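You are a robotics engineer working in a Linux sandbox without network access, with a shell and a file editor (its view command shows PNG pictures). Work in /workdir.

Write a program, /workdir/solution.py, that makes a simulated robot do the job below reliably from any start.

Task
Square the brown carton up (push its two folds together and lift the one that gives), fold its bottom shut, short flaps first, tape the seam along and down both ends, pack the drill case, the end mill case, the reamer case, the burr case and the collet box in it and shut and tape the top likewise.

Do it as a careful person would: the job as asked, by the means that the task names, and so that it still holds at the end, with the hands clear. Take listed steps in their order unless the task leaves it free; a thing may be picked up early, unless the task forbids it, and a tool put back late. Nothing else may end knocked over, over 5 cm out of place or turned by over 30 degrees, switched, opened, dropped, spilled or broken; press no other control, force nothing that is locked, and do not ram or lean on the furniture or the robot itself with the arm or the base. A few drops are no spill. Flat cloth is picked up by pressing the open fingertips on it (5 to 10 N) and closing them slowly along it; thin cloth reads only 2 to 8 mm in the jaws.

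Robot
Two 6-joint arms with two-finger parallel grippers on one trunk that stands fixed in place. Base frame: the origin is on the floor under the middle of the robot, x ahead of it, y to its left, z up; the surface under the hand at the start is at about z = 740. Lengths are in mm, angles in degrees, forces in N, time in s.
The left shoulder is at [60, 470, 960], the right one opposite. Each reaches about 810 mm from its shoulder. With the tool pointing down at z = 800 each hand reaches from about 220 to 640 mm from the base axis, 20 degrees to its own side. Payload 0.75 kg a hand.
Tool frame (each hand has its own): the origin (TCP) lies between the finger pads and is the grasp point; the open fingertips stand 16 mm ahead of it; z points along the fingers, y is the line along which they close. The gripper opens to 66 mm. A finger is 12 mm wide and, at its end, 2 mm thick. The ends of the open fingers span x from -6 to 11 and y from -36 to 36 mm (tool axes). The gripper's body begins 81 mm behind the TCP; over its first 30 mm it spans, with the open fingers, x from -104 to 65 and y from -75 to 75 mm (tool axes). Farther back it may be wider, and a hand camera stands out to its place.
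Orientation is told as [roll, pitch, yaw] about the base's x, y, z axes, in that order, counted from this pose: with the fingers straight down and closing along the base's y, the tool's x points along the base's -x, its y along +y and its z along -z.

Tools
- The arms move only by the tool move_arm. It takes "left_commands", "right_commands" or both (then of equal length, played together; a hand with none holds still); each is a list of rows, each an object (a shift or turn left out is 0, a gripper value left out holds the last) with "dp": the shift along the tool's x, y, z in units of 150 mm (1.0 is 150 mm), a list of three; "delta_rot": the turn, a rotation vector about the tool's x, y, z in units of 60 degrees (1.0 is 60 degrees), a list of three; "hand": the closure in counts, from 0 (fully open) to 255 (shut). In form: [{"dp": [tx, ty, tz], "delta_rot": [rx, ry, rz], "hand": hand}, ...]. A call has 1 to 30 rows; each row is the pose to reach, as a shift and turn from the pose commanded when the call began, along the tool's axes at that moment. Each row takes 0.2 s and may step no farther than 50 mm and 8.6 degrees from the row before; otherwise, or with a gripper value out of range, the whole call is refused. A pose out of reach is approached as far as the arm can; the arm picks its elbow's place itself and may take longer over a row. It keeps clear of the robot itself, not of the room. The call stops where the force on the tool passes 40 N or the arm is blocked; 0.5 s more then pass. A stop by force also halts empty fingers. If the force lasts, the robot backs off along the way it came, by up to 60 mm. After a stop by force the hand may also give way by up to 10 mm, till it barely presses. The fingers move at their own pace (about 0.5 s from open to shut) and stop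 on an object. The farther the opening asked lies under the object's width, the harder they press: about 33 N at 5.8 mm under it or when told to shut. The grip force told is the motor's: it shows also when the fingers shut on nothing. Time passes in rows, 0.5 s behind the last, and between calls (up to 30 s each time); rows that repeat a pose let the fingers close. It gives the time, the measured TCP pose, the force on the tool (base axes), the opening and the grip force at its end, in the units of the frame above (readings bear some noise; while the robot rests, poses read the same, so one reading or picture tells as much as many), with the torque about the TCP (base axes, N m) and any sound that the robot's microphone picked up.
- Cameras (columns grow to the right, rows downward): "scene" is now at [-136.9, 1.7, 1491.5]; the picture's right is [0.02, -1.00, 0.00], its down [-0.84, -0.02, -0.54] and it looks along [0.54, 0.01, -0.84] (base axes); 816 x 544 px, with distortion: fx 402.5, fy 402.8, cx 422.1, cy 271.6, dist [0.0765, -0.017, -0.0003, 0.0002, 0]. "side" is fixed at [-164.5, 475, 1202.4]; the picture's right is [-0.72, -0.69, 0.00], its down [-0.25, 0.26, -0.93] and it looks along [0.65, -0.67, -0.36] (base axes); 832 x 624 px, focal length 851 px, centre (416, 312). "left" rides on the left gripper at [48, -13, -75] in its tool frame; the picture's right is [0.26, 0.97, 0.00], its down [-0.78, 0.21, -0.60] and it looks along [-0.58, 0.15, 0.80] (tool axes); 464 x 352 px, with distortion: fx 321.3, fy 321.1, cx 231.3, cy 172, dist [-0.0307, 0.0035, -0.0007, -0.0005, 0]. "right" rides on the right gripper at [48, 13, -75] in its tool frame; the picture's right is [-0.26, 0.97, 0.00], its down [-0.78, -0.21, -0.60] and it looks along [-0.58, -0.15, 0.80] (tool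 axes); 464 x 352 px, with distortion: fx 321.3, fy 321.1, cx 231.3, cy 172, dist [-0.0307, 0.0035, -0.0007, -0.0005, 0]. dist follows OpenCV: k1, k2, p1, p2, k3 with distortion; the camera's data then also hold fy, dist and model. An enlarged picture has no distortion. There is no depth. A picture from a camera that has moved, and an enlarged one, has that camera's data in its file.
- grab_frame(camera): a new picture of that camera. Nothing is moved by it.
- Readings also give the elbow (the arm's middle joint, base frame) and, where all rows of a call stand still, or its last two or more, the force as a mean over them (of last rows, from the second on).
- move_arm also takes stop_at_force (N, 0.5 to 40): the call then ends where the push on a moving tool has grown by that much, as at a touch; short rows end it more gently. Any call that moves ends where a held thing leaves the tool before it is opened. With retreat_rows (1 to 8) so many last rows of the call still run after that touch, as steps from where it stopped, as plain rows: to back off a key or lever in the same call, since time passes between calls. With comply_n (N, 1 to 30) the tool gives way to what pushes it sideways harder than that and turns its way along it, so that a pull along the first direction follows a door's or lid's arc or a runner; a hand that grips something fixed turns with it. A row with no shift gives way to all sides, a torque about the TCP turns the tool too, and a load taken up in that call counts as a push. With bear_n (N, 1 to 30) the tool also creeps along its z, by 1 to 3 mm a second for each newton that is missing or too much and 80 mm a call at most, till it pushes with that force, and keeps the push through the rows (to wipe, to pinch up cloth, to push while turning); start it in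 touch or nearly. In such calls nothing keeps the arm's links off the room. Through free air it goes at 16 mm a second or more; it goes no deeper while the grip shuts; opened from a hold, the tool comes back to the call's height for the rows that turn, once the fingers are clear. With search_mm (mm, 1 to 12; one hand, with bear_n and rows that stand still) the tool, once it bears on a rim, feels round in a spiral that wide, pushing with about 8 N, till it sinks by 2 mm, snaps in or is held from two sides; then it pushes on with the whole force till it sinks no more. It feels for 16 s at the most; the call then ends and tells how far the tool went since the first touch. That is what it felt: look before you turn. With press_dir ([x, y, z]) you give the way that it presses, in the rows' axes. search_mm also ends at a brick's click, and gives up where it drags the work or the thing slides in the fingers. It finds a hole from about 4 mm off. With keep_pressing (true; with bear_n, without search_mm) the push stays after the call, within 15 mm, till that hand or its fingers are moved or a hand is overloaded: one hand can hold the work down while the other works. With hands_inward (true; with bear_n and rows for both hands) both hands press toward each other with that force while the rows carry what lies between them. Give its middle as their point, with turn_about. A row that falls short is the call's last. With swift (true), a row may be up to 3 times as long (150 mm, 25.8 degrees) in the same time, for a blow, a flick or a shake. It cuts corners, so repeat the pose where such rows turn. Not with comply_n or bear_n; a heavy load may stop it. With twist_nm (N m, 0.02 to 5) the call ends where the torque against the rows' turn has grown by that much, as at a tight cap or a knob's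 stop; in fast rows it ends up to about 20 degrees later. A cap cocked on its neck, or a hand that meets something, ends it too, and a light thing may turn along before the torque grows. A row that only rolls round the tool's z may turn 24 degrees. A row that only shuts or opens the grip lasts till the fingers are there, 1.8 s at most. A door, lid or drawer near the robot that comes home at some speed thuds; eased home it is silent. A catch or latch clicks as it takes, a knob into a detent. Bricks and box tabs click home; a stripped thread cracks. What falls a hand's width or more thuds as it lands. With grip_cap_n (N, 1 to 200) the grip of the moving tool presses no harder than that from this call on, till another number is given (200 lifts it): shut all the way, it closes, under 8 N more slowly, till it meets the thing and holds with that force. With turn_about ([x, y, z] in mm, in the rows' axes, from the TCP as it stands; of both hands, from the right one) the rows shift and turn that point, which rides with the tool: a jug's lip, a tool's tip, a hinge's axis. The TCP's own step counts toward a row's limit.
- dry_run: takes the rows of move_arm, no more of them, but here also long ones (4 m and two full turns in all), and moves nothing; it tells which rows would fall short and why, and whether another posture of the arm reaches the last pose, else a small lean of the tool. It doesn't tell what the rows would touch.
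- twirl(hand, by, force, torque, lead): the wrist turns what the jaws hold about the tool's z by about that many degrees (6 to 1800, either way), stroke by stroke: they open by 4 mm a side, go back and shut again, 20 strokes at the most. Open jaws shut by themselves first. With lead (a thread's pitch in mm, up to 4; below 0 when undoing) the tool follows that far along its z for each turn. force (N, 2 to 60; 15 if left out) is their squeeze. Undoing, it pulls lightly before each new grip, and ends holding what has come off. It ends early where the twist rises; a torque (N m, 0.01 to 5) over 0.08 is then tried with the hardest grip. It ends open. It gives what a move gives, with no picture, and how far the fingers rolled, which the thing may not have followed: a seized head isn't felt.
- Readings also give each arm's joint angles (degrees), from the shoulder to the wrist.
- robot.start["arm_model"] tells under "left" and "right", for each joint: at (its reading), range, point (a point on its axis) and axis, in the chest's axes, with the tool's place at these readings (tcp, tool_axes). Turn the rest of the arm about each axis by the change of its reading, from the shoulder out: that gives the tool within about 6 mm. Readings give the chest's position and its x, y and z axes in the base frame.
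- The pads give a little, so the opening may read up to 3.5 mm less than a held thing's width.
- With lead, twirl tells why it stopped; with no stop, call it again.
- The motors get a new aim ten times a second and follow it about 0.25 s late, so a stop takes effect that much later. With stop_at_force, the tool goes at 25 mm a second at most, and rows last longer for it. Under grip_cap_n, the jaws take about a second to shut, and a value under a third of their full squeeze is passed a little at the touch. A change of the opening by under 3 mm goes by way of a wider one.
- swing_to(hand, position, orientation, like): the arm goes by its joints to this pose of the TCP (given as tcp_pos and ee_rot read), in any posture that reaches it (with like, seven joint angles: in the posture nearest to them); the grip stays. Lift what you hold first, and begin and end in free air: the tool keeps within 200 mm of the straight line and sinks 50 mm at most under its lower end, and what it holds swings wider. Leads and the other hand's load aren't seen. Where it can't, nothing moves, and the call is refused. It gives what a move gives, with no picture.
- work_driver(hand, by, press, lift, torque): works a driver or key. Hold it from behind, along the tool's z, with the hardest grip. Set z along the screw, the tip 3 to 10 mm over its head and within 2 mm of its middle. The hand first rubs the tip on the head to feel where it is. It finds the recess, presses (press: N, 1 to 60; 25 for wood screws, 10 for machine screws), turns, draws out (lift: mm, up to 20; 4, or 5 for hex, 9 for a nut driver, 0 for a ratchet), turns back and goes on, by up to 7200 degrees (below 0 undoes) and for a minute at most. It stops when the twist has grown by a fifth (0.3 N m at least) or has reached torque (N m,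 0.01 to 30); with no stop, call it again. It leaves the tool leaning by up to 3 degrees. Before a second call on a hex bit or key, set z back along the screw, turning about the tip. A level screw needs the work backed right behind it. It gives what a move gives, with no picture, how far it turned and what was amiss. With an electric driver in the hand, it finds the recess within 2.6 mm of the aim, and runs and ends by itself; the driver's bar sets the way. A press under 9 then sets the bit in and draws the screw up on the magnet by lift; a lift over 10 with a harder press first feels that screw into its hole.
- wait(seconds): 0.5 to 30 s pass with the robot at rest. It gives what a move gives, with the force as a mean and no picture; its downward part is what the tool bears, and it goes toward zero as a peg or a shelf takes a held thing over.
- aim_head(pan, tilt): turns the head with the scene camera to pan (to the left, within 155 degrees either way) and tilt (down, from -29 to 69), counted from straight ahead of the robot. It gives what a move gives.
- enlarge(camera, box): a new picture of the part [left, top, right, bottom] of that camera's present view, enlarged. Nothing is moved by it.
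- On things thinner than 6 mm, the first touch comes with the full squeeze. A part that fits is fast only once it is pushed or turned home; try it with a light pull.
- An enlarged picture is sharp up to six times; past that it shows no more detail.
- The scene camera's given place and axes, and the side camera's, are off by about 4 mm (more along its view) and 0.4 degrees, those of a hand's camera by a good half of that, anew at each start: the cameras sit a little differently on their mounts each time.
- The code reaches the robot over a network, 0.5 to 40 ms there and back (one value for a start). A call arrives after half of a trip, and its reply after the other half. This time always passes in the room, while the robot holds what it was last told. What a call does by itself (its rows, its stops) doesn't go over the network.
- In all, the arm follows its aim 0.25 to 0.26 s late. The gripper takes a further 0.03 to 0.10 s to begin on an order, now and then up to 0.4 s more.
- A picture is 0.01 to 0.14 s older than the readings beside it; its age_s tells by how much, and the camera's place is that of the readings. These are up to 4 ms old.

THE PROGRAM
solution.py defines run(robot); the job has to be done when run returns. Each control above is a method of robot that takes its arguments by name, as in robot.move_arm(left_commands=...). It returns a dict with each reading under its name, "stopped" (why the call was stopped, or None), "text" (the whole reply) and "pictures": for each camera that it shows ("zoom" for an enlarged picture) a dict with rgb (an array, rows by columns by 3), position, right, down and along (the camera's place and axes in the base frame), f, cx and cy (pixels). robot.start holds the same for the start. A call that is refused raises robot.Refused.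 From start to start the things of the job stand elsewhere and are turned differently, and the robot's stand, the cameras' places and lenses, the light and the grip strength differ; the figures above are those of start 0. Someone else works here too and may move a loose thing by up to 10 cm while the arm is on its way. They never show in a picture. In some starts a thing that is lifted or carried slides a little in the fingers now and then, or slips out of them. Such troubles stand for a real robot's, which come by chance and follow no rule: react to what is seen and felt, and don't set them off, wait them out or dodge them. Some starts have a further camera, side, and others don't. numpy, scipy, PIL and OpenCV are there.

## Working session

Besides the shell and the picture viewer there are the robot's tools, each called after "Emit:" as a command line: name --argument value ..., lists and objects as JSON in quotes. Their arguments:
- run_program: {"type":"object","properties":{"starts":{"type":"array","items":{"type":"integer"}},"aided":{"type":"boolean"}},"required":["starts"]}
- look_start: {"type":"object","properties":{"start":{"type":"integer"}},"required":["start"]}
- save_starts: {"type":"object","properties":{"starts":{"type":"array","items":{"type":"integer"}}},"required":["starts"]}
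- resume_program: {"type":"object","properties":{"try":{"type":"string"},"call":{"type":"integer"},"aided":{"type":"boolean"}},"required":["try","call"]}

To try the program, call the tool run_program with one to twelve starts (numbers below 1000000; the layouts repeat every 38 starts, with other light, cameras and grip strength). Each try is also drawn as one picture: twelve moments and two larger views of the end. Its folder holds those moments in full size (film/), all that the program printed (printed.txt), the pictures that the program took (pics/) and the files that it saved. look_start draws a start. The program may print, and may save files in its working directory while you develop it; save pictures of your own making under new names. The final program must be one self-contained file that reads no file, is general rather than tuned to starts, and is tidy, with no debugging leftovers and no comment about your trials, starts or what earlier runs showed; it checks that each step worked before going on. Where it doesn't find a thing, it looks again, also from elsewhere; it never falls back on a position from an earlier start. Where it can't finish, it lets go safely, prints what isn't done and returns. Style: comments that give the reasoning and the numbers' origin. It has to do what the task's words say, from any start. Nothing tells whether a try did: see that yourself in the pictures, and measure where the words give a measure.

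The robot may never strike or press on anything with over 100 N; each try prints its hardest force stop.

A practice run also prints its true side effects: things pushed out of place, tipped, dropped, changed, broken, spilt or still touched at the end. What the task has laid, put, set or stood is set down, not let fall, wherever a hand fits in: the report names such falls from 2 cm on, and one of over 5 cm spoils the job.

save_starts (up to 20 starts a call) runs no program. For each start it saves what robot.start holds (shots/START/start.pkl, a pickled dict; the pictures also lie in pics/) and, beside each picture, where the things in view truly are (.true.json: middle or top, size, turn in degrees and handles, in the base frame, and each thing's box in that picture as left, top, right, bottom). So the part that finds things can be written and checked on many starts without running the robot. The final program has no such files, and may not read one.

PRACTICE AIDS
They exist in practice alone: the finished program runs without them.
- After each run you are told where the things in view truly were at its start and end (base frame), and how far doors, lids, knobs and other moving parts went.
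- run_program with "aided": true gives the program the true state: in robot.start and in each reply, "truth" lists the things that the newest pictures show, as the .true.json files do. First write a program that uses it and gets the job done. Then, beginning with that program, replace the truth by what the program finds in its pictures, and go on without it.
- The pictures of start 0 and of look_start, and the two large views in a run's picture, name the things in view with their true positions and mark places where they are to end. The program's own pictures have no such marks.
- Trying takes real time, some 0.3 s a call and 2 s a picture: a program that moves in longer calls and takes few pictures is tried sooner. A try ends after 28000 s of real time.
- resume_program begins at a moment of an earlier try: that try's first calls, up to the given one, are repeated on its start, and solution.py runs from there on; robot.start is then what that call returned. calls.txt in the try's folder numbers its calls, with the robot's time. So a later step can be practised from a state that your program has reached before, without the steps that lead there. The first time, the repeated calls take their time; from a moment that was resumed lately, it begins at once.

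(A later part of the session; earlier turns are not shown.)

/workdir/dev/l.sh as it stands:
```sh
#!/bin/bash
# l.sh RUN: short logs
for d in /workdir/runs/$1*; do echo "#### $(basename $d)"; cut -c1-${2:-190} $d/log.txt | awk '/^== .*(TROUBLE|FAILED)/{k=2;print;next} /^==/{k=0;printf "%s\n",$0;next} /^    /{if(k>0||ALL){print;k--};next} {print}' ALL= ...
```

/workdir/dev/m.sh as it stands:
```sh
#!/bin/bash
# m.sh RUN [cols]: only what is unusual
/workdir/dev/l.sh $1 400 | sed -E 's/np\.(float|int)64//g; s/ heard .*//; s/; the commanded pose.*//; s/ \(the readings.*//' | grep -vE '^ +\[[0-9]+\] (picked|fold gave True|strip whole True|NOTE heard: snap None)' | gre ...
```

Emit:
run_program --starts '[108,109,110,111,112,113,120,125]' --aided true

```text
start 108: the program ran to its end; ended at 1297 s after 658 calls; force stops 0; side effects: none; picture: runs/102_start108/film.png
truly, at the start (base frame, mm): brown carton middle [456.0, -259.0, 742.0], turned -106.0 degrees; drill case middle [329.0, -58.0, 751.0], turned -77.0 degrees; brown carton inside top [416.0, -248.0, 818.0], turned -106.0 degrees; end mill case middle [413.0, 179.0, 752.0], turned 83.0 degrees; reamer case middle [626.0, -161.0, 753.0], turned -66.0 degrees; burr case middle [564.0, 140.0, 750.0], turned -120.0 degrees; collet box middle [546.0, -20.0, 764.0], turned 43.0 degrees; brown carton left wall middle [463.0, -235.0, 748.0], turned to 2.0 degrees (shut 90.0, open 0.0); brown carton left bottom flap middle [384.0, -213.0, 748.0], turned to 0.0 degrees (shut 90.0, open 0.0); brown carton front bottom flap middle [373.0, -236.0, 742.0], turned to 0.0 degrees (shut 90.0, open 0.0); brown carton back wall middle [415.0, -404.0, 751.0], turned to 178.0 degrees (shut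 90.0, open 0.0); brown carton back bottom flap middle [332.0, -380.0, 751.0], turned to 0.0 degrees (shut 90.0, open 0.0); brown carton left top flap middle [542.0, -258.0, 748.0], turned to 0.0 degrees (shut 90.0, open 0.0); brown carton front top flap middle [539.0, -283.0, 742.0], turned to 0.0 degrees (shut 90.0, open 0.0); brown carton back top flap middle [498.0, -427.0, 751.0], turned to 0.0 degrees (shut 90.0, open 0.0); blue tape gun middle [542.0, -601.0, 769.0], turned 22.0 degrees
truly, at the end (base frame, mm): brown carton middle [437.0, -46.0, 790.0], turned -44.0 degrees; drill case middle [430.0, -141.0, 758.0], turned 46.0 degrees; brown carton inside top [384.0, -102.0, 748.0], turned -44.0 degrees; end mill case middle [350.0, -58.0, 759.0], turned -138.0 degrees; reamer case middle [391.0, -102.0, 756.0], turned 44.0 degrees; burr case middle [368.0, -115.0, 779.0], turned 45.0 degrees; collet box middle [419.0, -63.0, 793.0], turned -136.0 degrees; brown carton right top flap middle [430.0, -147.0, 834.0], turned to 90.0 degrees (shut 90.0, open 0.0); blue tape gun middle [543.0, -593.0, 769.0], turned 21.0 degrees; brown carton back top flap middle [359.0, -132.0, 838.0], turned to 90.1 degrees (shut 90.0, open 0.0); brown carton right wall middle [458.0, -173.0, 790.0], turned to 88.8 degrees (shut 90.0, open 0.0); brown carton back wall middle [333.0, -159.0, 790.0], turned to 91.2 degrees (shut 90.0, open 0.0)
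truly, parts that move: brown carton left wall turns from 90 (shut) to 0 (open) degrees: 2 at the start, 2 to 97.2 on the way, 88.8 at the end; brown carton left bottom flap turns from 90 (shut) to 0 (open) degrees: 0 at the start, 0 to 159.9 on the way, 89.7 at the end; brown carton front bottom flap turns from 90 (shut) to 0 (open) degrees: 0 at the start, -0.3 to 90.4 on the way, 90 at the end; brown carton back wall turns from 90 (shut) to 0 (open) degrees: 178 at the start, 82.8 to 178 on the way, 91.2 at the end; brown carton back bottom flap turns from 90 (shut) to 0 (open) degrees: 0 at the start, -1.4 to 90.4 on the way, 90 at the end; brown carton left top flap turns from 90 (shut) to 0 (open) degrees: 0 at the start, 0 to 145.1 on the way, 90 at the end; brown carton front top flap turns from 90 (shut) to 0 (open) degrees: 0 at the start, -120.3 to 90.3 on the way, 90.3 at the end; brown carton back top flap turns from 90 (shut) to 0 (open) degrees: 0 at the start, -121.3 to 90.3 on the way, 90.1 at the end

start 109: the program ran to its end; ended at 1173 s after 601 calls; force stops 0; side effects: none; picture: runs/102_start109/film.png
truly, at the start (base frame, mm): brown carton middle [350.0, -165.0, 742.0], turned -72.0 degrees; drill case middle [524.0, 59.0, 751.0], turned -10.0 degrees; brown carton inside top [310.0, -178.0, 818.0], turned -72.0 degrees; end mill case middle [353.0, 167.0, 752.0], turned -166.0 degrees; reamer case middle [464.0, 309.0, 753.0], turned -147.0 degrees; burr case middle [465.0, 164.0, 750.0], turned -108.0 degrees; collet box middle [617.0, 144.0, 764.0], turned -49.0 degrees; brown carton left top flap middle [421.0, -116.0, 748.0], turned to 0.0 degrees (shut 90.0, open 0.0); brown carton left wall middle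 [343.0, -141.0, 748.0], turned to 2.0 degrees (shut 90.0, open 0.0); brown carton front top flap middle [432.0, -139.0, 742.0], turned to 0.0 degrees (shut 90.0, open 0.0); brown carton left bottom flap middle [264.0, -166.0, 748.0], turned to 0.0 degrees (shut 90.0, open 0.0); brown carton front bottom flap middle [268.0, -192.0, 742.0], turned to 0.0 degrees (shut 90.0, open 0.0); brown carton back wall middle [396.0, -308.0, 751.0], turned to 178.0 degrees (shut 90.0, open 0.0); brown carton back top flap middle [478.0, -281.0, 751.0], turned to 0.0 degrees (shut 90.0, open 0.0); brown carton back bottom flap middle [314.0, -334.0, 751.0], turned to 0.0 degrees (shut 90.0, open 0.0); leaflet middle [768.0, -163.0, 873.0], turned -92.0 degrees
truly, at the end (base frame, mm): brown carton middle [438.0, -41.0, 790.0], turned -42.0 degrees; drill case middle [427.0, -128.0, 758.0], turned 48.0 degrees; brown carton inside top [386.0, -97.0, 748.0], turned -42.0 degrees; end mill case middle [347.0, -54.0, 759.0], turned 52.0 degrees; reamer case middle [387.0, -91.0, 756.0], turned -130.0 degrees; burr case middle [370.0, -117.0, 779.0], turned -129.0 degrees; collet box middle [418.0, -56.0, 793.0], turned 48.0 degrees; blue tape gun middle [485.0, -515.0, 769.0], turned 17.0 degrees; brown carton right top flap middle [434.0, -141.0, 834.0], turned to 90.0 degrees (shut 90.0, open 0.0); brown carton back top flap middle [361.0, -127.0, 838.0], turned to 90.1 degrees (shut 90.0, open 0.0); brown carton right wall middle [462.0, -167.0, 790.0], turned to 89.5 degrees (shut 90.0, open 0.0); brown carton back wall middle [335.0, -155.0, 790.0], turned to 90.5 degrees (shut 90.0, open 0.0)
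truly, parts that move: brown carton left top flap turns from 90 (shut) to 0 (open) degrees: 0 at the start, 0 to 145.2 on the way, 90 at the end; brown carton left wall turns from 90 (shut) to 0 (open) degrees: 2 at the start, 2 to 97.7 on the way, 89.5 at the end; brown carton front top flap turns from 90 (shut) to 0 (open) degrees: 0 at the start, -126.2 to 90.4 on the way, 90.3 at the end; brown carton left bottom flap turns from 90 (shut) to 0 (open) degrees: 0 at the start, 0 to 161.6 on the way, 89.7 at the end; brown carton front bottom flap turns from 90 (shut) to 0 (open) degrees: 0 at the start, 0 to 91 on the way, 90 at the end; brown carton back wall turns from 90 (shut) to 0 (open) degrees: 178 at the start, 82.3 to 178 on the way, 90.5 at the end; brown carton back top flap turns from 90 (shut) to 0 (open) degrees: 0 at the start, -131.1 to 90.4 on the way, 90.1 at the end; brown carton back bottom flap turns from 90 (shut) to 0 (open) degrees: 0 at the start, 0 to 90.9 on the way, 90 at the end

start 110: the program ran to its end; ended at 1192 s after 599 calls; force stops 1, the hardest at 40 N; side effects: pk carton front top is still touched; pk gun is still touched; picture: runs/102_start110/film.png
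truly, at the start (base frame, mm): brown carton middle [416.0, -64.0, 742.0], turned -77.0 degrees; drill case middle [472.0, 144.0, 751.0], turned -87.0 degrees; brown carton inside top [375.0, -74.0, 818.0], turned -77.0 degrees; end mill case middle [502.0, 323.0, 752.0], turned -127.0 degrees; reamer case middle [638.0, 231.0, 753.0], turned 14.0 degrees; burr case middle [320.0, 191.0, 750.0], turned -66.0 degrees; collet box middle [614.0, 320.0, 764.0], turned -37.0 degrees; brown carton left bottom flap middle [330.0, -58.0, 748.0], turned to 0.0 degrees (shut 90.0, open 0.0); brown carton front bottom flap middle [332.0, -84.0, 742.0], turned to 0.0 degrees (shut 90.0, open 0.0); brown carton left wall middle [411.0, -40.0, 748.0], turned to 2.0 degrees (shut 90.0, open 0.0); brown carton back bottom flap middle [366.0, -230.0, 751.0], turned to 0.0 degrees (shut 90.0, open 0.0); brown carton left top flap middle [491.0, -21.0, 748.0], turned to 0.0 degrees (shut 90.0, open 0.0); brown carton back wall middle [450.0, -210.0, 751.0], turned to 178.0 degrees (shut 90.0, open 0.0); brown carton front top flap middle [500.0, -45.0, 742.0], turned to 0.0 degrees (shut 90.0, open 0.0); brown carton back top flap middle [534.0, -191.0, 751.0], turned to 0.0 degrees (shut 90.0, open 0.0)
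truly, at the end (base frame, mm): brown carton middle [461.0, -51.0, 790.0], turned -51.0 degrees; drill case middle [443.0, -136.0, 758.0], turned 37.0 degrees; brown carton inside top [401.0, -100.0, 748.0], turned -51.0 degrees; end mill case middle [371.0, -56.0, 759.0], turned -140.0 degrees; reamer case middle [400.0, -100.0, 756.0], turned -138.0 degrees; burr case middle [379.0, -116.0, 779.0], turned -143.0 degrees; collet box middle [438.0, -68.0, 793.0], turned 40.0 degrees; brown carton front top flap middle [431.0, -76.0, 838.0], turned to 90.3 degrees (shut 90.0, open 0.0); brown carton left top flap middle [362.0, -51.0, 834.0], turned to 90.0 degrees (shut 90.0, open 0.0); blue tape gun middle [284.0, 33.0, 966.0], turned -52.0 degrees; brown carton back top flap middle [372.0, -126.0, 838.0], turned to 90.2 degrees (shut 90.0, open 0.0); brown carton right top flap middle [442.0, -150.0, 834.0], turned to 90.0 degrees (shut 90.0, open 0.0); brown carton front bottom flap middle [431.0, -76.0, 742.0], turned to 90.0 degrees (shut 90.0, open 0.0); brown carton left wall middle [337.0, -22.0, 790.0], turned to 89.4 degrees (shut 90.0, open 0.0); brown carton left bottom flap middle [362.0, -51.0, 745.0], turned to 89.7 degrees (shut 90.0, open 0.0); brown carton right wall middle [466.0, -179.0, 790.0], turned to 89.4 degrees (shut 90.0, open 0.0)
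truly, parts that move: brown carton left bottom flap turns from 90 (shut) to 0 (open) degrees: 0 at the start, 0 to 158.6 on the way, 89.7 at the end; brown carton front bottom flap turns from 90 (shut) to 0 (open) degrees: 0 at the start, -0.3 to 90.6 on the way, 90 at the end; brown carton left wall turns from 90 (shut) to 0 (open) degrees: 2 at the start, 2 to 98 on the way, 89.4 at the end; brown carton back bottom flap turns from 90 (shut) to 0 (open) degrees: 0 at the start, -1.5 to 90.7 on the way, 90 at the end; brown carton left top flap turns from 90 (shut) to 0 (open) degrees: 0 at the start, 0 to 145.1 on the way, 90 at the end; brown carton back wall turns from 90 (shut) to 0 (open) degrees: 178 at the start, 82 to 178 on the way, 90.6 at the end; brown carton front top flap turns from 90 (shut) to 0 (open) degrees: 0 at the start, -118.2 to 90.3 on the way, 90.3 at the end; brown carton back top flap turns from 90 (shut) to 0 (open) degrees: 0 at the start, -127.2 to 90.7 on the way, 90.2 at the end

start 111: the program ran to its end; ended at 1303 s after 651 calls; force stops 0; side effects: none; picture: runs/102_start111/film.png
truly, at the start (base frame, mm): brown carton middle [467.0, -72.0, 742.0], turned -70.0 degrees; drill case middle [454.0, 86.0, 751.0], turned 176.0 degrees; brown carton inside top [427.0, -86.0, 818.0], turned -70.0 degrees; end mill case middle [429.0, 178.0, 752.0], turned -156.0 degrees; reamer case middle [623.0, 63.0, 753.0], turned 169.0 degrees; burr case middle [584.0, 307.0, 750.0], turned 173.0 degrees; collet box middle [305.0, 149.0, 764.0], turned -135.0 degrees; brown carton left bottom flap middle [381.0, -76.0, 748.0], turned to 0.0 degrees (shut 90.0, open 0.0); brown carton front bottom flap middle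 [386.0, -101.0, 742.0], turned to 0.0 degrees (shut 90.0, open 0.0); brown carton left wall middle [458.0, -48.0, 748.0], turned to 2.0 degrees (shut 90.0, open 0.0); brown carton back bottom flap middle [437.0, -242.0, 751.0], turned to 0.0 degrees (shut 90.0, open 0.0); brown carton back wall middle [518.0, -212.0, 751.0], turned to 178.0 degrees (shut 90.0, open 0.0); brown carton left top flap middle [536.0, -20.0, 748.0], turned to 0.0 degrees (shut 90.0, open 0.0); brown carton right bottom flap middle [449.0, -264.0, 744.0], turned to -0.0 degrees (shut 90.0, open 0.0); brown carton front top flap middle [548.0, -42.0, 742.0], turned to 0.0 degrees (shut 90.0, open 0.0); brown carton right wall middle [527.0, -236.0, 744.0], turned to 2.0 degrees (shut 90.0, open 0.0)
truly, at the end (base frame, mm): brown carton middle [433.0, -48.0, 790.0], turned -43.0 degrees; drill case middle [422.0, -135.0, 758.0], turned -133.0 degrees; brown carton inside top [380.0, -104.0, 748.0], turned -43.0 degrees; end mill case middle [339.0, -62.0, 759.0], turned -132.0 degrees; reamer case middle [373.0, -102.0, 756.0], turned -133.0 degrees; burr case middle [355.0, -125.0, 779.0], turned -133.0 degrees; collet box middle [401.0, -79.0, 793.0], turned 47.0 degrees; blue tape gun middle [501.0, -556.0, 769.0], turned 32.0 degrees; brown carton right top flap middle [426.0, -148.0, 834.0], turned to 90.0 degrees (shut 90.0, open 0.0); brown carton back top flap middle [354.0, -132.0, 838.0], turned to 90.2 degrees (shut 90.0, open 0.0); brown carton right wall middle [454.0, -174.0, 790.0], turned to 89.9 degrees (shut 90.0, open 0.0); brown carton back wall middle [327.0, -160.0, 790.0], turned to 90.1 degrees (shut 90.0, open 0.0)
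truly, parts that move: brown carton left bottom flap turns from 90 (shut) to 0 (open) degrees: 0 at the start, 0 to 163.4 on the way, 89.7 at the end; brown carton front bottom flap turns from 90 (shut) to 0 (open) degrees: 0 at the start, -1.2 to 90.7 on the way, 90 at the end; brown carton left wall turns from 90 (shut) to 0 (open) degrees: 2 at the start, 2 to 97.9 on the way, 89.9 at the end; brown carton back bottom flap turns from 90 (shut) to 0 (open) degrees: 0 at the start, -1.2 to 90.7 on the way, 90 at the end; brown carton back wall turns from 90 (shut) to 0 (open) degrees: 178 at the start, 82.1 to 178 on the way, 90.1 at the end; brown carton left top flap turns from 90 (shut) to 0 (open) degrees: 0 at the start, 0 to 145.1 on the way, 90 at the end; brown carton right bottom flap turns from 90 (shut) to 0 (open) degrees: -0 at the start, -0 to 162.4 on the way, 89.7 at the end; brown carton front top flap turns from 90 (shut) to 0 (open) degrees: 0 at the start, -123.5 to 90.3 on the way, 90.3 at the end

start 112: the program ran to its end; ended at 1420 s after 691 calls; force stops 0; side effects: none; picture: runs/102_start112/film.png
truly, at the start (base frame, mm): brown carton middle [458.0, -350.0, 742.0], turned 16.0 degrees; drill case middle [452.0, -78.0, 751.0], turned 126.0 degrees; brown carton inside top [470.0, -391.0, 818.0], turned 16.0 degrees; end mill case middle [599.0, 113.0, 752.0], turned -76.0 degrees; reamer case middle [488.0, 90.0, 753.0], turned 146.0 degrees; burr case middle [330.0, 1.0, 750.0], turned -1.0 degrees; collet box middle [316.0, -109.0, 764.0], turned -152.0 degrees; brown carton left wall middle [434.0, -357.0, 748.0], turned to 2.0 degrees (shut 90.0, open 0.0); brown carton left bottom flap middle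 [457.0, -436.0, 748.0], turned to 0.0 degrees (shut 90.0, open 0.0); brown carton front bottom flap middle [482.0, -433.0, 742.0], turned to 0.0 degrees (shut 90.0, open 0.0); brown carton left top flap middle [412.0, -278.0, 748.0], turned to 0.0 degrees (shut 90.0, open 0.0); brown carton front top flap middle [435.0, -267.0, 742.0], turned to 0.0 degrees (shut 90.0, open 0.0); blue tape gun middle [455.0, -646.0, 769.0], turned 8.0 degrees; brown carton back wall middle [603.0, -310.0, 751.0], turned to 178.0 degrees (shut 90.0, open 0.0); brown carton back bottom flap middle [626.0, -393.0, 751.0], turned to 0.0 degrees (shut 90.0, open 0.0); brown carton back top flap middle [580.0, -227.0, 751.0], turned to 0.0 degrees (shut 90.0, open 0.0)
truly, at the end (base frame, mm): brown carton middle [433.0, -43.0, 790.0], turned -42.0 degrees; drill case middle [424.0, -130.0, 758.0], turned -131.0 degrees; brown carton inside top [381.0, -100.0, 748.0], turned -42.0 degrees; end mill case middle [339.0, -60.0, 759.0], turned 46.0 degrees; reamer case middle [379.0, -96.0, 756.0], turned -133.0 degrees; burr case middle [365.0, -117.0, 779.0], turned -130.0 degrees; collet box middle [409.0, -64.0, 793.0], turned -132.0 degrees; brown carton right top flap middle [428.0, -142.0, 834.0], turned to 90.0 degrees (shut 90.0, open 0.0); brown carton back top flap middle [355.0, -128.0, 838.0], turned to 90.1 degrees (shut 90.0, open 0.0); blue tape gun middle [462.0, -641.0, 769.0], turned 7.0 degrees; brown carton right wall middle [456.0, -168.0, 790.0], turned to 89.9 degrees (shut 90.0, open 0.0); brown carton back wall middle [329.0, -157.0, 790.0], turned to 90.1 degrees (shut 90.0, open 0.0)
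truly, parts that move: brown carton left wall turns from 90 (shut) to 0 (open) degrees: 2 at the start, 2 to 98.4 on the way, 89.9 at the end; brown carton left bottom flap turns from 90 (shut) to 0 (open) degrees: 0 at the start, 0 to 162 on the way, 89.7 at the end; brown carton front bottom flap turns from 90 (shut) to 0 (open) degrees: 0 at the start, -0.6 to 90.7 on the way, 90 at the end; brown carton left top flap turns from 90 (shut) to 0 (open) degrees: 0 at the start, 0 to 145.1 on the way, 90 at the end; brown carton front top flap turns from 90 (shut) to 0 (open) degrees: 0 at the start, -121.1 to 90.3 on the way, 90.3 at the end; brown carton back wall turns from 90 (shut) to 0 (open) degrees: 178 at the start, 81.6 to 178 on the way, 90.1 at the end; brown carton back bottom flap turns from 90 (shut) to 0 (open) degrees: 0 at the start, -1.5 to 90.7 on the way, 90 at the end; brown carton back top flap turns from 90 (shut) to 0 (open) degrees: 0 at the start, -129.7 to 90.3 on the way, 90.1 at the end

start 113: the program ran to its end; ended at 1428 s after 704 calls; force stops 1, the hardest at 40 N; side effects: none; picture: runs/102_start113/film.png
truly, at the start (base frame, mm): brown carton middle [453.0, -214.0, 742.0], turned -67.0 degrees; drill case middle [428.0, -54.0, 751.0], turned -1.0 degrees; brown carton inside top [414.0, -231.0, 818.0], turned -67.0 degrees; end mill case middle [340.0, 44.0, 752.0], turned -159.0 degrees; reamer case middle [616.0, -70.0, 753.0], turned 173.0 degrees; burr case middle [532.0, 69.0, 750.0], turned -71.0 degrees; collet box middle [426.0, 202.0, 764.0], turned -92.0 degrees; brown carton left bottom flap middle [367.0, -223.0, 748.0], turned to 0.0 degrees (shut 90.0, open 0.0); brown carton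 front bottom flap middle [373.0, -248.0, 742.0], turned to 0.0 degrees (shut 90.0, open 0.0); brown carton back bottom flap middle [432.0, -386.0, 751.0], turned to 0.0 degrees (shut 90.0, open 0.0); brown carton left wall middle [443.0, -191.0, 748.0], turned to 2.0 degrees (shut 90.0, open 0.0); brown carton back wall middle [512.0, -352.0, 751.0], turned to 178.0 degrees (shut 90.0, open 0.0); brown carton right bottom flap middle [446.0, -407.0, 744.0], turned to -0.0 degrees (shut 90.0, open 0.0); brown carton right wall middle [522.0, -375.0, 744.0], turned to 2.0 degrees (shut 90.0, open 0.0); brown carton left top flap middle [519.0, -159.0, 748.0], turned to 0.0 degrees (shut 90.0, open 0.0); brown carton front top flap middle [532.0, -180.0, 742.0], turned to 0.0 degrees (shut 90.0, open 0.0)
truly, at the end (base frame, mm): brown carton middle [451.0, -51.0, 790.0], turned -46.0 degrees; drill case middle [443.0, -143.0, 758.0], turned 41.0 degrees; brown carton inside top [397.0, -105.0, 748.0], turned -46.0 degrees; end mill case middle [356.0, -70.0, 759.0], turned 45.0 degrees; reamer case middle [404.0, -106.0, 756.0], turned -136.0 degrees; burr case middle [377.0, -124.0, 779.0], turned -135.0 degrees; collet box middle [430.0, -78.0, 793.0], turned 132.0 degrees; brown carton right top flap middle [442.0, -152.0, 834.0], turned to 90.0 degrees (shut 90.0, open 0.0); brown carton back top flap middle [371.0, -134.0, 838.0], turned to 90.0 degrees (shut 90.0, open 0.0); brown carton right wall middle [469.0, -179.0, 790.0], turned to 88.8 degrees (shut 90.0, open 0.0); brown carton back wall middle [344.0, -161.0, 790.0], turned to 91.2 degrees (shut 90.0, open 0.0); blue tape gun middle [535.0, -641.0, 769.0], turned 25.0 degrees
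truly, parts that move: brown carton left bottom flap turns from 90 (shut) to 0 (open) degrees: 0 at the start, 0 to 161.8 on the way, 89.7 at the end; brown carton front bottom flap turns from 90 (shut) to 0 (open) degrees: 0 at the start, -0.2 to 90.4 on the way, 90 at the end; brown carton back bottom flap turns from 90 (shut) to 0 (open) degrees: 0 at the start, -1.5 to 90.4 on the way, 90 at the end; brown carton left wall turns from 90 (shut) to 0 (open) degrees: 2 at the start, 2 to 97.7 on the way, 88.8 at the end; brown carton back wall turns from 90 (shut) to 0 (open) degrees: 178 at the start, 82.3 to 178 on the way, 91.2 at the end; brown carton right bottom flap turns from 90 (shut) to 0 (open) degrees: -0 at the start, -0 to 163 on the way, 89.7 at the end; brown carton right wall turns from 90 (shut) to 0 (open) degrees: 2 at the start, 2 to 97.7 on the way, 88.8 at the end; brown carton left top flap turns from 90 (shut) to 0 (open) degrees: 0 at the start, 0 to 145.2 on the way, 90 at the end

start 120: the program ran to its end; ended at 1295 s after 640 calls; force stops 0; side effects: none; picture: runs/102_start120/film.png
truly, at the start (base frame, mm): brown carton middle [327.0, -155.0, 742.0], turned -66.0 degrees; drill case middle [352.0, 212.0, 751.0], turned -70.0 degrees; brown carton inside top [289.0, -172.0, 818.0], turned -66.0 degrees; end mill case middle [355.0, 33.0, 752.0], turned -140.0 degrees; reamer case middle [587.0, -93.0, 753.0], turned 153.0 degrees; burr case middle [543.0, 42.0, 750.0], turned 145.0 degrees; collet box middle [450.0, 121.0, 764.0], turned -6.0 degrees; brown carton back wall middle [388.0, -292.0, 751.0], turned to 178.0 degrees (shut 90.0, open 0.0); brown carton back bottom flap middle [309.0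, -327.0, 751.0], turned to 0.0 degrees (shut 90.0, open 0.0); brown carton right wall middle [398.0, -315.0, 744.0], turned to 2.0 degrees (shut 90.0, open 0.0); brown carton right bottom flap middle [323.0, -348.0, 744.0], turned to -0.0 degrees (shut 90.0, open 0.0); brown carton left wall middle [317.0, -132.0, 748.0], turned to 2.0 degrees (shut 90.0, open 0.0); brown carton front bottom flap middle [248.0, -190.0, 742.0], turned to 0.0 degrees (shut 90.0, open 0.0); brown carton left bottom flap middle [242.0, -165.0, 748.0], turned to 0.0 degrees (shut 90.0, open 0.0); brown carton back top flap middle [467.0, -257.0, 751.0], turned to 0.0 degrees (shut 90.0, open 0.0); brown carton right top flap middle [473.0, -281.0, 744.0], turned to -0.0 degrees (shut 90.0, open 0.0)
truly, at the end (base frame, mm): brown carton middle [433.0, -45.0, 790.0], turned -42.0 degrees; drill case middle [428.0, -138.0, 758.0], turned -134.0 degrees; brown carton inside top [382.0, -102.0, 748.0], turned -42.0 degrees; end mill case middle [344.0, -66.0, 759.0], turned 49.0 degrees; reamer case middle [384.0, -104.0, 756.0], turned -133.0 degrees; burr case middle [362.0, -126.0, 779.0], turned -131.0 degrees; collet box middle [412.0, -69.0, 793.0], turned 46.0 degrees; blue tape gun middle [403.0, -522.0, 769.0], turned 23.0 degrees; brown carton right top flap middle [430.0, -146.0, 834.0], turned to 89.7 degrees (shut 90.0, open 0.0); brown carton back top flap middle [358.0, -133.0, 838.0], turned to 90.0 degrees (shut 90.0, open 0.0); brown carton right wall middle [459.0, -171.0, 790.0], turned to 88.9 degrees (shut 90.0, open 0.0); brown carton back wall middle [333.0, -161.0, 790.0], turned to 91.1 degrees (shut 90.0, open 0.0)
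truly, parts that move: brown carton back wall turns from 90 (shut) to 0 (open) degrees: 178 at the start, 82.2 to 178 on the way, 91.1 at the end; brown carton back bottom flap turns from 90 (shut) to 0 (open) degrees: 0 at the start, -1.5 to 90.4 on the way, 90 at the end; brown carton right wall turns from 90 (shut) to 0 (open) degrees: 2 at the start, 2 to 97.8 on the way, 88.9 at the end; brown carton right bottom flap turns from 90 (shut) to 0 (open) degrees: -0 at the start, -0 to 162.3 on the way, 89.7 at the end; brown carton left wall turns from 90 (shut) to 0 (open) degrees: 2 at the start, 2 to 97.8 on the way, 88.9 at the end; brown carton front bottom flap turns from 90 (shut) to 0 (open) degrees: 0 at the start, -0.1 to 90.4 on the way, 90 at the end; brown carton left bottom flap turns from 90 (shut) to 0 (open) degrees: 0 at the start, 0 to 161.2 on the way, 89.7 at the end; brown carton back top flap turns from 90 (shut) to 0 (open) degrees: 0 at the start, -121.7 to 90.3 on the way, 90 at the end

start 125: the program ran to its end; ended at 1239 s after 626 calls; force stops 0; side effects: none; picture: runs/102_start125/film.png
truly, at the start (base frame, mm): brown carton middle [358.0, -149.0, 742.0], turned -89.0 degrees; drill case middle [397.0, 59.0, 751.0], turned 83.0 degrees; brown carton inside top [316.0, -150.0, 818.0], turned -89.0 degrees; end mill case middle [397.0, 236.0, 752.0], turned 0.0 degrees; reamer case middle [520.0, 130.0, 753.0], turned 36.0 degrees; burr case middle [654.0, 170.0, 750.0], turned 15.0 degrees; collet box middle [516.0, 266.0, 764.0], turned 139.0 degrees; brown carton left wall middle [357.0, -124.0, 748.0], turned to 2.0 degrees (shut 90.0, open 0.0); brown carton left bottom flap middle [275.0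, -126.0, 748.0], turned to 0.0 degrees (shut 90.0, open 0.0); brown carton front bottom flap middle [272.0, -151.0, 742.0], turned to 0.0 degrees (shut 90.0, open 0.0); brown carton left top flap middle [440.0, -122.0, 748.0], turned to 0.0 degrees (shut 90.0, open 0.0); brown carton front top flap middle [444.0, -147.0, 742.0], turned to 0.0 degrees (shut 90.0, open 0.0); brown carton back wall middle [362.0, -299.0, 751.0], turned to 178.0 degrees (shut 90.0, open 0.0); brown carton back bottom flap middle [276.0, -301.0, 751.0], turned to 0.0 degrees (shut 90.0, open 0.0); brown carton back top flap middle [448.0, -297.0, 751.0], turned to 0.0 degrees (shut 90.0, open 0.0)
truly, at the end (base frame, mm): brown carton middle [435.0, -47.0, 790.0], turned -41.0 degrees; drill case middle [429.0, -135.0, 758.0], turned 46.0 degrees; brown carton inside top [385.0, -105.0, 748.0], turned -41.0 degrees; end mill case middle [348.0, -65.0, 759.0], turned 51.0 degrees; reamer case middle [385.0, -101.0, 756.0], turned 46.0 degrees; burr case middle [365.0, -130.0, 779.0], turned -133.0 degrees; collet box middle [408.0, -77.0, 802.0], turned 47.0 degrees; blue tape gun middle [444.0, -538.0, 769.0], turned 0.0 degrees; brown carton right top flap middle [433.0, -148.0, 834.0], turned to 90.0 degrees (shut 90.0, open 0.0); brown carton back top flap middle [361.0, -135.0, 838.0], turned to 90.0 degrees (shut 90.0, open 0.0); brown carton right wall middle [462.0, -173.0, 790.0], turned to 89.2 degrees (shut 90.0, open 0.0); brown carton back wall middle [335.0, -164.0, 790.0], turned to 90.8 degrees (shut 90.0, open 0.0)
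truly, parts that move: brown carton left wall turns from 90 (shut) to 0 (open) degrees: 2 at the start, 2 to 97.5 on the way, 89.2 at the end; brown carton left bottom flap turns from 90 (shut) to 0 (open) degrees: 0 at the start, 0 to 159.2 on the way, 89.7 at the end; brown carton front bottom flap turns from 90 (shut) to 0 (open) degrees: 0 at the start, -0.3 to 90.5 on the way, 90 at the end; brown carton left top flap turns from 90 (shut) to 0 (open) degrees: 0 at the start, 0 to 145.1 on the way, 90 at the end; brown carton front top flap turns from 90 (shut) to 0 (open) degrees: 0 at the start, -123.6 to 90.3 on the way, 90.3 at the end; brown carton back wall turns from 90 (shut) to 0 (open) degrees: 178 at the start, 82.5 to 178 on the way, 90.8 at the end; brown carton back bottom flap turns from 90 (shut) to 0 (open) degrees: 0 at the start, -1.5 to 90.5 on the way, 90 at the end; brown carton back top flap turns from 90 (shut) to 0 (open) degrees: 0 at the start, -127.8 to 90.3 on the way, 90 at the end
```

```bash
cd /workdir/dev; ./m.sh 102 150 | grep -v " roll \[" | cut -c1-220 | head -150
```

```text
#### 102_start108
== [152] 1 make room t=339 cpu=52
  [213] NOTE  stopped in row 2 (left hand): the held thing left the tool
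  [221] fold_short_flaps [325.0, -156.0, 864.0] -44.0 90 bbf=-1.4 fbf=-0.3 rbf=104.1 rtf=-0 rw=87.3
  [246] fold_long_flaps [337.0, -159.0, 864.0] -36.0 90 bbf=90.4 bw=92.4 fbf=90.4 ftf=-1.9 lbf=93 ltf=0 lw=87.6 rbf=93.1 rw=87.6
  [259] grip [-60.8 -17.5  -3.3] 55
== [337] 4 fold and tape its bottom t=700 cpu=104
== [491] 11 pack the collet box t=1001 cpu=154
  [535] fold_short_flaps [436.0, -47.0, 790.0] -45.0 90 btf=-69.2 rtf=85.5 rw=87.5
  [566] fold_long_flaps [437.0, -47.0, 790.0] -44.0 90 bbf=90 btf=90.3 bw=91.2 fbf=90 ftf=90.3 lbf=89.7 ltf=90 lw=88.8 rtf=90
  [579] grip [-58.9 -17.5  -3. ] 55
  [584] NOTE heard: rip, snap, rip None
  [636] NOTE heard: rip, snap, rip None
== [658] 12 fold and tape its top t=1297 cpu=204
#### 102_start109
== [92] 1 make room t=213 cpu=38
  [156] NOTE  stopped in row 1 (left hand): the held thing left the tool
  [164] fold_short_flaps [330.0, -163.0, 864.0] -42.0 90 bbf=0 fbf=1.5 ftf=1 rbf=104.7 rtf=-0 rw=87.3
  [191] fold_long_flaps [346.0, -168.0, 864.0] -33.0 90 bbf=90.9 btf=1.3 bw=90.5 fbf=91 lbf=101.8 ltf=0 lw=89.5 rbf=99.9 rw=89.5
  [205] grip [-56.8 -17.5  -5.5] 53
== [285] 4 fold and tape its bottom t=595 cpu=94
== [434] 11 pack the collet box t=874 cpu=141
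  [468] fold_short_flaps [434.0, -50.0, 790.0] -43.0 90 btf=-75.2 rtf=85.9 rw=89.5
  [502] fold_long_flaps [438.0, -42.0, 790.0] -42.0 90 bbf=90 btf=90.4 bw=90.4 fbf=90 ftf=90.4 lbf=89.7 ltf=90.8 lw=89.6 rtf=90.8
  [516] grip [-57.2 -17.5  -7.6] 52
  [521] NOTE heard: rip, snap, rip None
  [579] NOTE heard: rip, snap, rip None
== [601] 12 fold and tape its top t=1173 cpu=190
#### 102_start110
== [95] 1 make room t=220 cpu=39
  [179] fold_short_flaps [327.0, -161.0, 864.0] -42.0 90 bbf=-1.4 fbf=-0.3 ftf=0.1 rbf=107.5 rw=87.3
  [200] fold_long_flaps [339.0, -165.0, 864.0] -33.0 90 bbf=90.7 bw=90.5 fbf=90.6 ftf=-0.2 lbf=95.2 ltf=0 lw=89.5 rbf=96.7 rw=89.5
  [214] grip [-59.2 -17.5  -6. ] 53
== [287] 4 fold and tape its bottom t=618 cpu=100
== [440] 11 pack the collet box t=907 cpu=146
  [474] fold_short_flaps [434.0, -50.0, 790.0] -43.0 90 btf=-72.8 bw=90.6 rtf=86.6 rw=89.4
  at seal:2271 > f:101 > fold_long_flaps:2068
Trying to fold and tape its top: the left fingers do not keep both long flaps down.
== [509] TROUBLE t=1052 cpu=179
    [456.0, -52.0, 790.0] -49.0 90 bbf=90 btf=90.7 bw=90.6 fbf=90 ftf=7.1 lbf=89.7 ltf=94.9 lw=89.4 rtf=96.3
    true [ 398.6 -103.   789.9] yaw -49.1 up [ 0. -0.  1.] th 89.4 | seen [ 397.5 -101.6  131.3    1.   838.    90.    90.    90.     6.5]
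  [534] fold_long_flaps [461.0, -52.0, 790.0] -51.0 90 bbf=90 btf=90.2 bw=90.6 fbf=90 ftf=90.3 lbf=89.7 ltf=90 lw=89.4 rtf=90
  [548] grip [-55.7 -17.5  -5. ] 54
  [553] NOTE heard: rip, snap, rip None
  at seal:2273 > tape:2234 > f:101 > roll_down:2204 > f:187
Trying to fold and tape its top: the right hand cannot reach [244.  98. 975.].
== [596] TROUBLE t=1190 cpu=200
    [461.0, -51.0, 790.0] -51.0 90 btf=90.2 fbf=90 ftf=90.3 lbf=89.7 ltf=90 lw=89.4 rtf=90 rw=89.4
    true [ 401.7 -100.5  789.9] yaw -50.6 up [ 0. -0.  1.] th 89.4 | seen [400.9 -99.4 129.6   0.2 838.   90.   90.   90.   90. ]
  [597] NOTE heard: snap stopped in row 4 (right hand): the force on the tool passed its limit at 40 N
Withdrawing: stopped in row 4 (right hand): the force on the tool passed its limit at 40 N
== [598] TROUBLE t=1191 cpu=200
    [461.0, -51.0, 790.0] -51.0 90 btf=90.2 fbf=90 ftf=90.3 lbf=89.7 ltf=90 lw=89.4 rtf=90 rw=89.4
    true [ 401.7 -100.5  789.9] yaw -50.6 up [ 0. -0.  1.] th 89.4 | seen [400.9 -99.4 129.6   0.2 838.   90.   90.   90.   90. ]
== [599] FAILED t=1191 cpu=200
    [461.0, -51.0, 790.0] -51.0 90 btf=90.2 fbf=90 ftf=90.3 lbf=89.7 ltf=90 lw=89.4 rtf=90 rw=89.4
    true [ 401.7 -100.5  789.9] yaw -50.6 up [ 0. -0.  1.] th 89.4 | seen [400.9 -99.4 129.6   0.2 838.   90.   90.   90.   90. ]
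#### 102_start111
  [67] NOTE  stopped in row 6 (left hand): the held thing left the tool
  at clear_table:1893 > improve:1880 > f:101 > pick:1824 > move:381
Trying to make room: stopped in row 6 (left hand): the held thing left the tool
== [68] TROUBLE t=168 cpu=32
    [467.0, -72.0, 742.0] -70.0 0 bbf=0 fbf=0 ftf=0 lbf=0 ltf=0 lw=2 rbf=-0
    true [ 492.7 -142.   746.3] yaw -69.9 up [0.9 0.3 0. ] th 2.0 | seen [ 497.4 -138.7  -68.2]
== [150] 1 make room t=327 cpu=63
  [225] NOTE  stopped in row 2 (right hand): the held thing left the tool
  [233] fold_short_flaps [316.0, -160.0, 864.0] -44.0 90 bbf=-0.7 fbf=-0.3 rbf=106.6 rtf=-0 rw=87.3
  [258] fold_long_flaps [330.0, -171.0, 864.0] -34.0 90 bbf=90.6 btf=1.2 bw=89.9 fbf=90.6 lbf=95.6 ltf=0 lw=90.1 rbf=94.9 rw=90.1
  [271] grip [-55.  -17.5  -1.1] 50
== [342] 4 fold and tape its bottom t=725 cpu=116
== [491] 11 pack the collet box t=1013 cpu=166
  [525] fold_short_flaps [433.0, -49.0, 790.0] -43.0 90 btf=-65.7 rtf=85.6 rw=90
  [555] fold_long_flaps [433.0, -49.0, 790.0] -43.0 90 bbf=90 btf=90.3 bw=90 fbf=90 ftf=90.3 lbf=89.7 ltf=90 lw=90 rtf=90
  [568] grip [-58.1 -17.5   2.9] 49
  [573] NOTE heard: rip, snap, rip None
  [629] NOTE heard: snap, rip None
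== [651] 12 fold and tape its top t=1302 cpu=211
#### 102_start112
== [145] 1 make room t=328 cpu=58
  [235] NOTE  stopped in row 2 (left hand): the held thing left the tool
  [236] NOTE  stopped in row 2 (right hand): the held thing left the tool
  [244] fold_short_flaps [321.0, -160.0, 864.0] -44.0 90 bbf=-1.4 fbf=-0.6 ftf=0.2 rbf=104.1 rtf=-0 rw=87.3
  [268] fold_long_flaps [332.0, -165.0, 864.0] -38.0 90 bbf=90.7 bw=89.9 fbf=90.7 ftf=0.6 lbf=95.8 ltf=0 lw=90.1 rbf=96.2 rw=90.1
  [282] grip [-58.1 -17.5  -3.2] 47
== [353] 4 fold and tape its bottom t=781 cpu=114
  at pack:1912 > f:101 > pick:1809 > aim_at:1804
Trying to pack the collet box: the collet box has been moved.
== [501] TROUBLE t=1080 cpu=165
    [424.0, 2.0, 790.0] -88.0 90 bbf=90.3 btf=-74.4 bw=90 fbf=90.3 ftf=-69 lbf=90 ltf=0 lw=90 rbf=90
    true [347.5  -0.3 790.1] yaw -88.1 up [-0.  0.  1.] th 90.0 | seen [354.7  -0.6  91.7  -0.  838.   -1.1  -0.3 -77.3 -69.8]
== [527] 11 pack the collet box t=1125 cpu=172
  [562] fold_short_flaps [428.0, -53.0, 790.0] -43.0 90 btf=-74.4 rtf=87 rw=90
  [594] fold_long_flaps [433.0, -43.0, 790.0] -42.0 90 bbf=90 btf=90.3 bw=90 fbf=90 ftf=90.3 lbf=89.7 ltf=90 lw=90 rtf=90
  [608] grip [-57.7 -17.5  -3.1] 50
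  [613] NOTE heard: rip, snap, rip None
  [669] NOTE heard: rip, snap, rip None
== [691] 12 fold and tape its top t=1420 cpu=218
#### 102_start113
  [102] NOTE  stopped in row 6 (left hand): the force on the tool passed its limit at 40 N
  at clear_table:1893 > improve:1880 > f:101 > pick:1824 > move:381
Trying to make room: stopped in row 6 (left hand): the force on the tool passed its limit at 40 N
== [103] TROUBLE t=241 cpu=47
    [453.0, -214.0, 742.0] -67.0 0 bbf=0 btf=0 bw=178 fbf=0 ftf=0 lbf=0 ltf=0 lw=2 rw=2
    true [ 482.2 -283.   746.3] yaw -66.8 up [0.9 0.4 0. ] th 2.0 | seen [ 478.6 -283.9  -66.8]
== [161] 1 make room t=365 cpu=72
  [246] NOTE  stopped in row 1 (left hand): the held thing left the tool
  [254] fold_short_flaps [322.0, -159.0, 864.0] -41.0 90 bbf=-1.4 fbf=0.6 ftf=0.8 rbf=106.9 rw=87.3
  [279] fold_long_flaps [332.0, -160.0, 864.0] -37.0 90 bbf=90.4 bw=92.5 fbf=90.4 ftf=0 lbf=94.6 ltf=0 lw=87.5 rbf=94.5 rw=87.5
  [292] grip [-59.8 -17.5  -3.2] 55
== [367] 4 fold and tape its bottom t=788 cpu=132
== [518] 11 pack the collet box t=1085 cpu=184
  [553] fold_short_flaps [433.0, -47.0, 790.0] -43.0 90 btf=-72.8 bw=92.5 rtf=85.8 rw=87.5
  at seal:2271 > f:101 > fold_long_flaps:2068
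Trying to fold and tape its top: the left fingers do not keep both long flaps down.
== [590] TROUBLE t=1231 cpu=213
    [456.0, -49.0, 790.0] -48.0 90 bbf=90 btf=90.6 bw=91.3 fbf=90 ftf=28.5 lbf=89.7 ltf=93 lw=88.7 rtf=95.5
    true [ 400.  -101.6  789.9] yaw -48.1 up [ 0. -0.  1.] th 88.7 | seen [398.2 -99.7 131.    1.  838.   90.   90.   90.   90. ]
  [615] fold_long_flaps [452.0, -52.0, 790.0] -46.0 90 bbf=90 btf=90.3 bw=91.2 fbf=90 ftf=90.3 lbf=89.7 ltf=90 lw=88.8 rtf=90
  [628] grip [-58.3 -17.5  -3.7] 55
  [633] NOTE heard: rip, snap, rip None
  [682] NOTE heard: rip, snap, rip None
== [704] 12 fold and tape its top t=1428 cpu=240
#### 102_start120
== [131] 1 make room t=297 cpu=49
  [206] NOTE  stopped in row 1 (left hand): the held thing left the tool
  [214] fold_short_flaps [323.0, -161.0, 864.0] -43.0 90 bbf=-1.4 fbf=-0.1 ftf=0.4 rbf=104.7 rtf=-0 rw=87.3
  [238] fold_long_flaps [329.0, -166.0, 864.0] -36.0 90 bbf=90.4 bw=92.5 fbf=90.4 ftf=-0.4 lbf=93.4 ltf=0 lw=87.5 rbf=93.5 rw=87.5
  [252] grip [-55.  -17.5   0.5] 51
== [327] 4 fold and tape its bottom t=701 cpu=110
== [481] 11 pack the collet box t=1005 cpu=163
  [517] fold_short_flaps [436.0, -46.0, 790.0] -44.0 90 btf=-69.4 rtf=85.5 rw=87.4
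  [549] fold_long_flaps [433.0, -45.0, 790.0] -41.0 90 bbf=90 btf=89.8 bw=91.1 fbf=90 ftf=90.3 lbf=89.7 ltf=90 lw=88.9 rtf=90
  [562] grip [-55.3 -17.5  -0.6] 51
  [567] NOTE heard: rip, snap, rip None
  [618] NOTE heard: rip, snap, rip None
== [640] 12 fold and tape its top t=1294 cpu=207
#### 102_start125
== [111] 1 make room t=250 cpu=42
  [188] NOTE  stopped in row 2 (left hand): the held thing left the tool
  [196] fold_short_flaps [327.0, -166.0, 864.0] -43.0 90 fbf=-0.3 ftf=0.1 rbf=106.5 rtf=-0 rw=87.3
  [220] fold_long_flaps [339.0, -169.0, 864.0] -37.0 90 bbf=90.5 bw=92 fbf=90.3 ftf=-0.2 lbf=93.8 ltf=0 lw=88 rbf=95.3 rw=88
  [234] grip [-58.1 -17.5  -4.4] 54
== [318] 4 fold and tape its bottom t=660 cpu=106
== [467] 11 pack the collet box t=944 cpu=153
  [501] fold_short_flaps [436.0, -51.0, 790.0] -44.0 90 btf=-73.2 bw=92.1 rtf=85.8 rw=87.9
  [532] fold_long_flaps [435.0, -47.0, 790.0] -41.0 90 bbf=90 btf=90.2 bw=90.8 fbf=90 ftf=90.3 lbf=89.7 ltf=90 lw=89.2 rtf=90
  [546] grip [-57.8 -17.5  -4.5] 53
  [551] NOTE heard: rip, snap, rip None
  [604] NOTE heard: snap, rip None
== [626] 12 fold and tape its top t=1239 cpu=199
```

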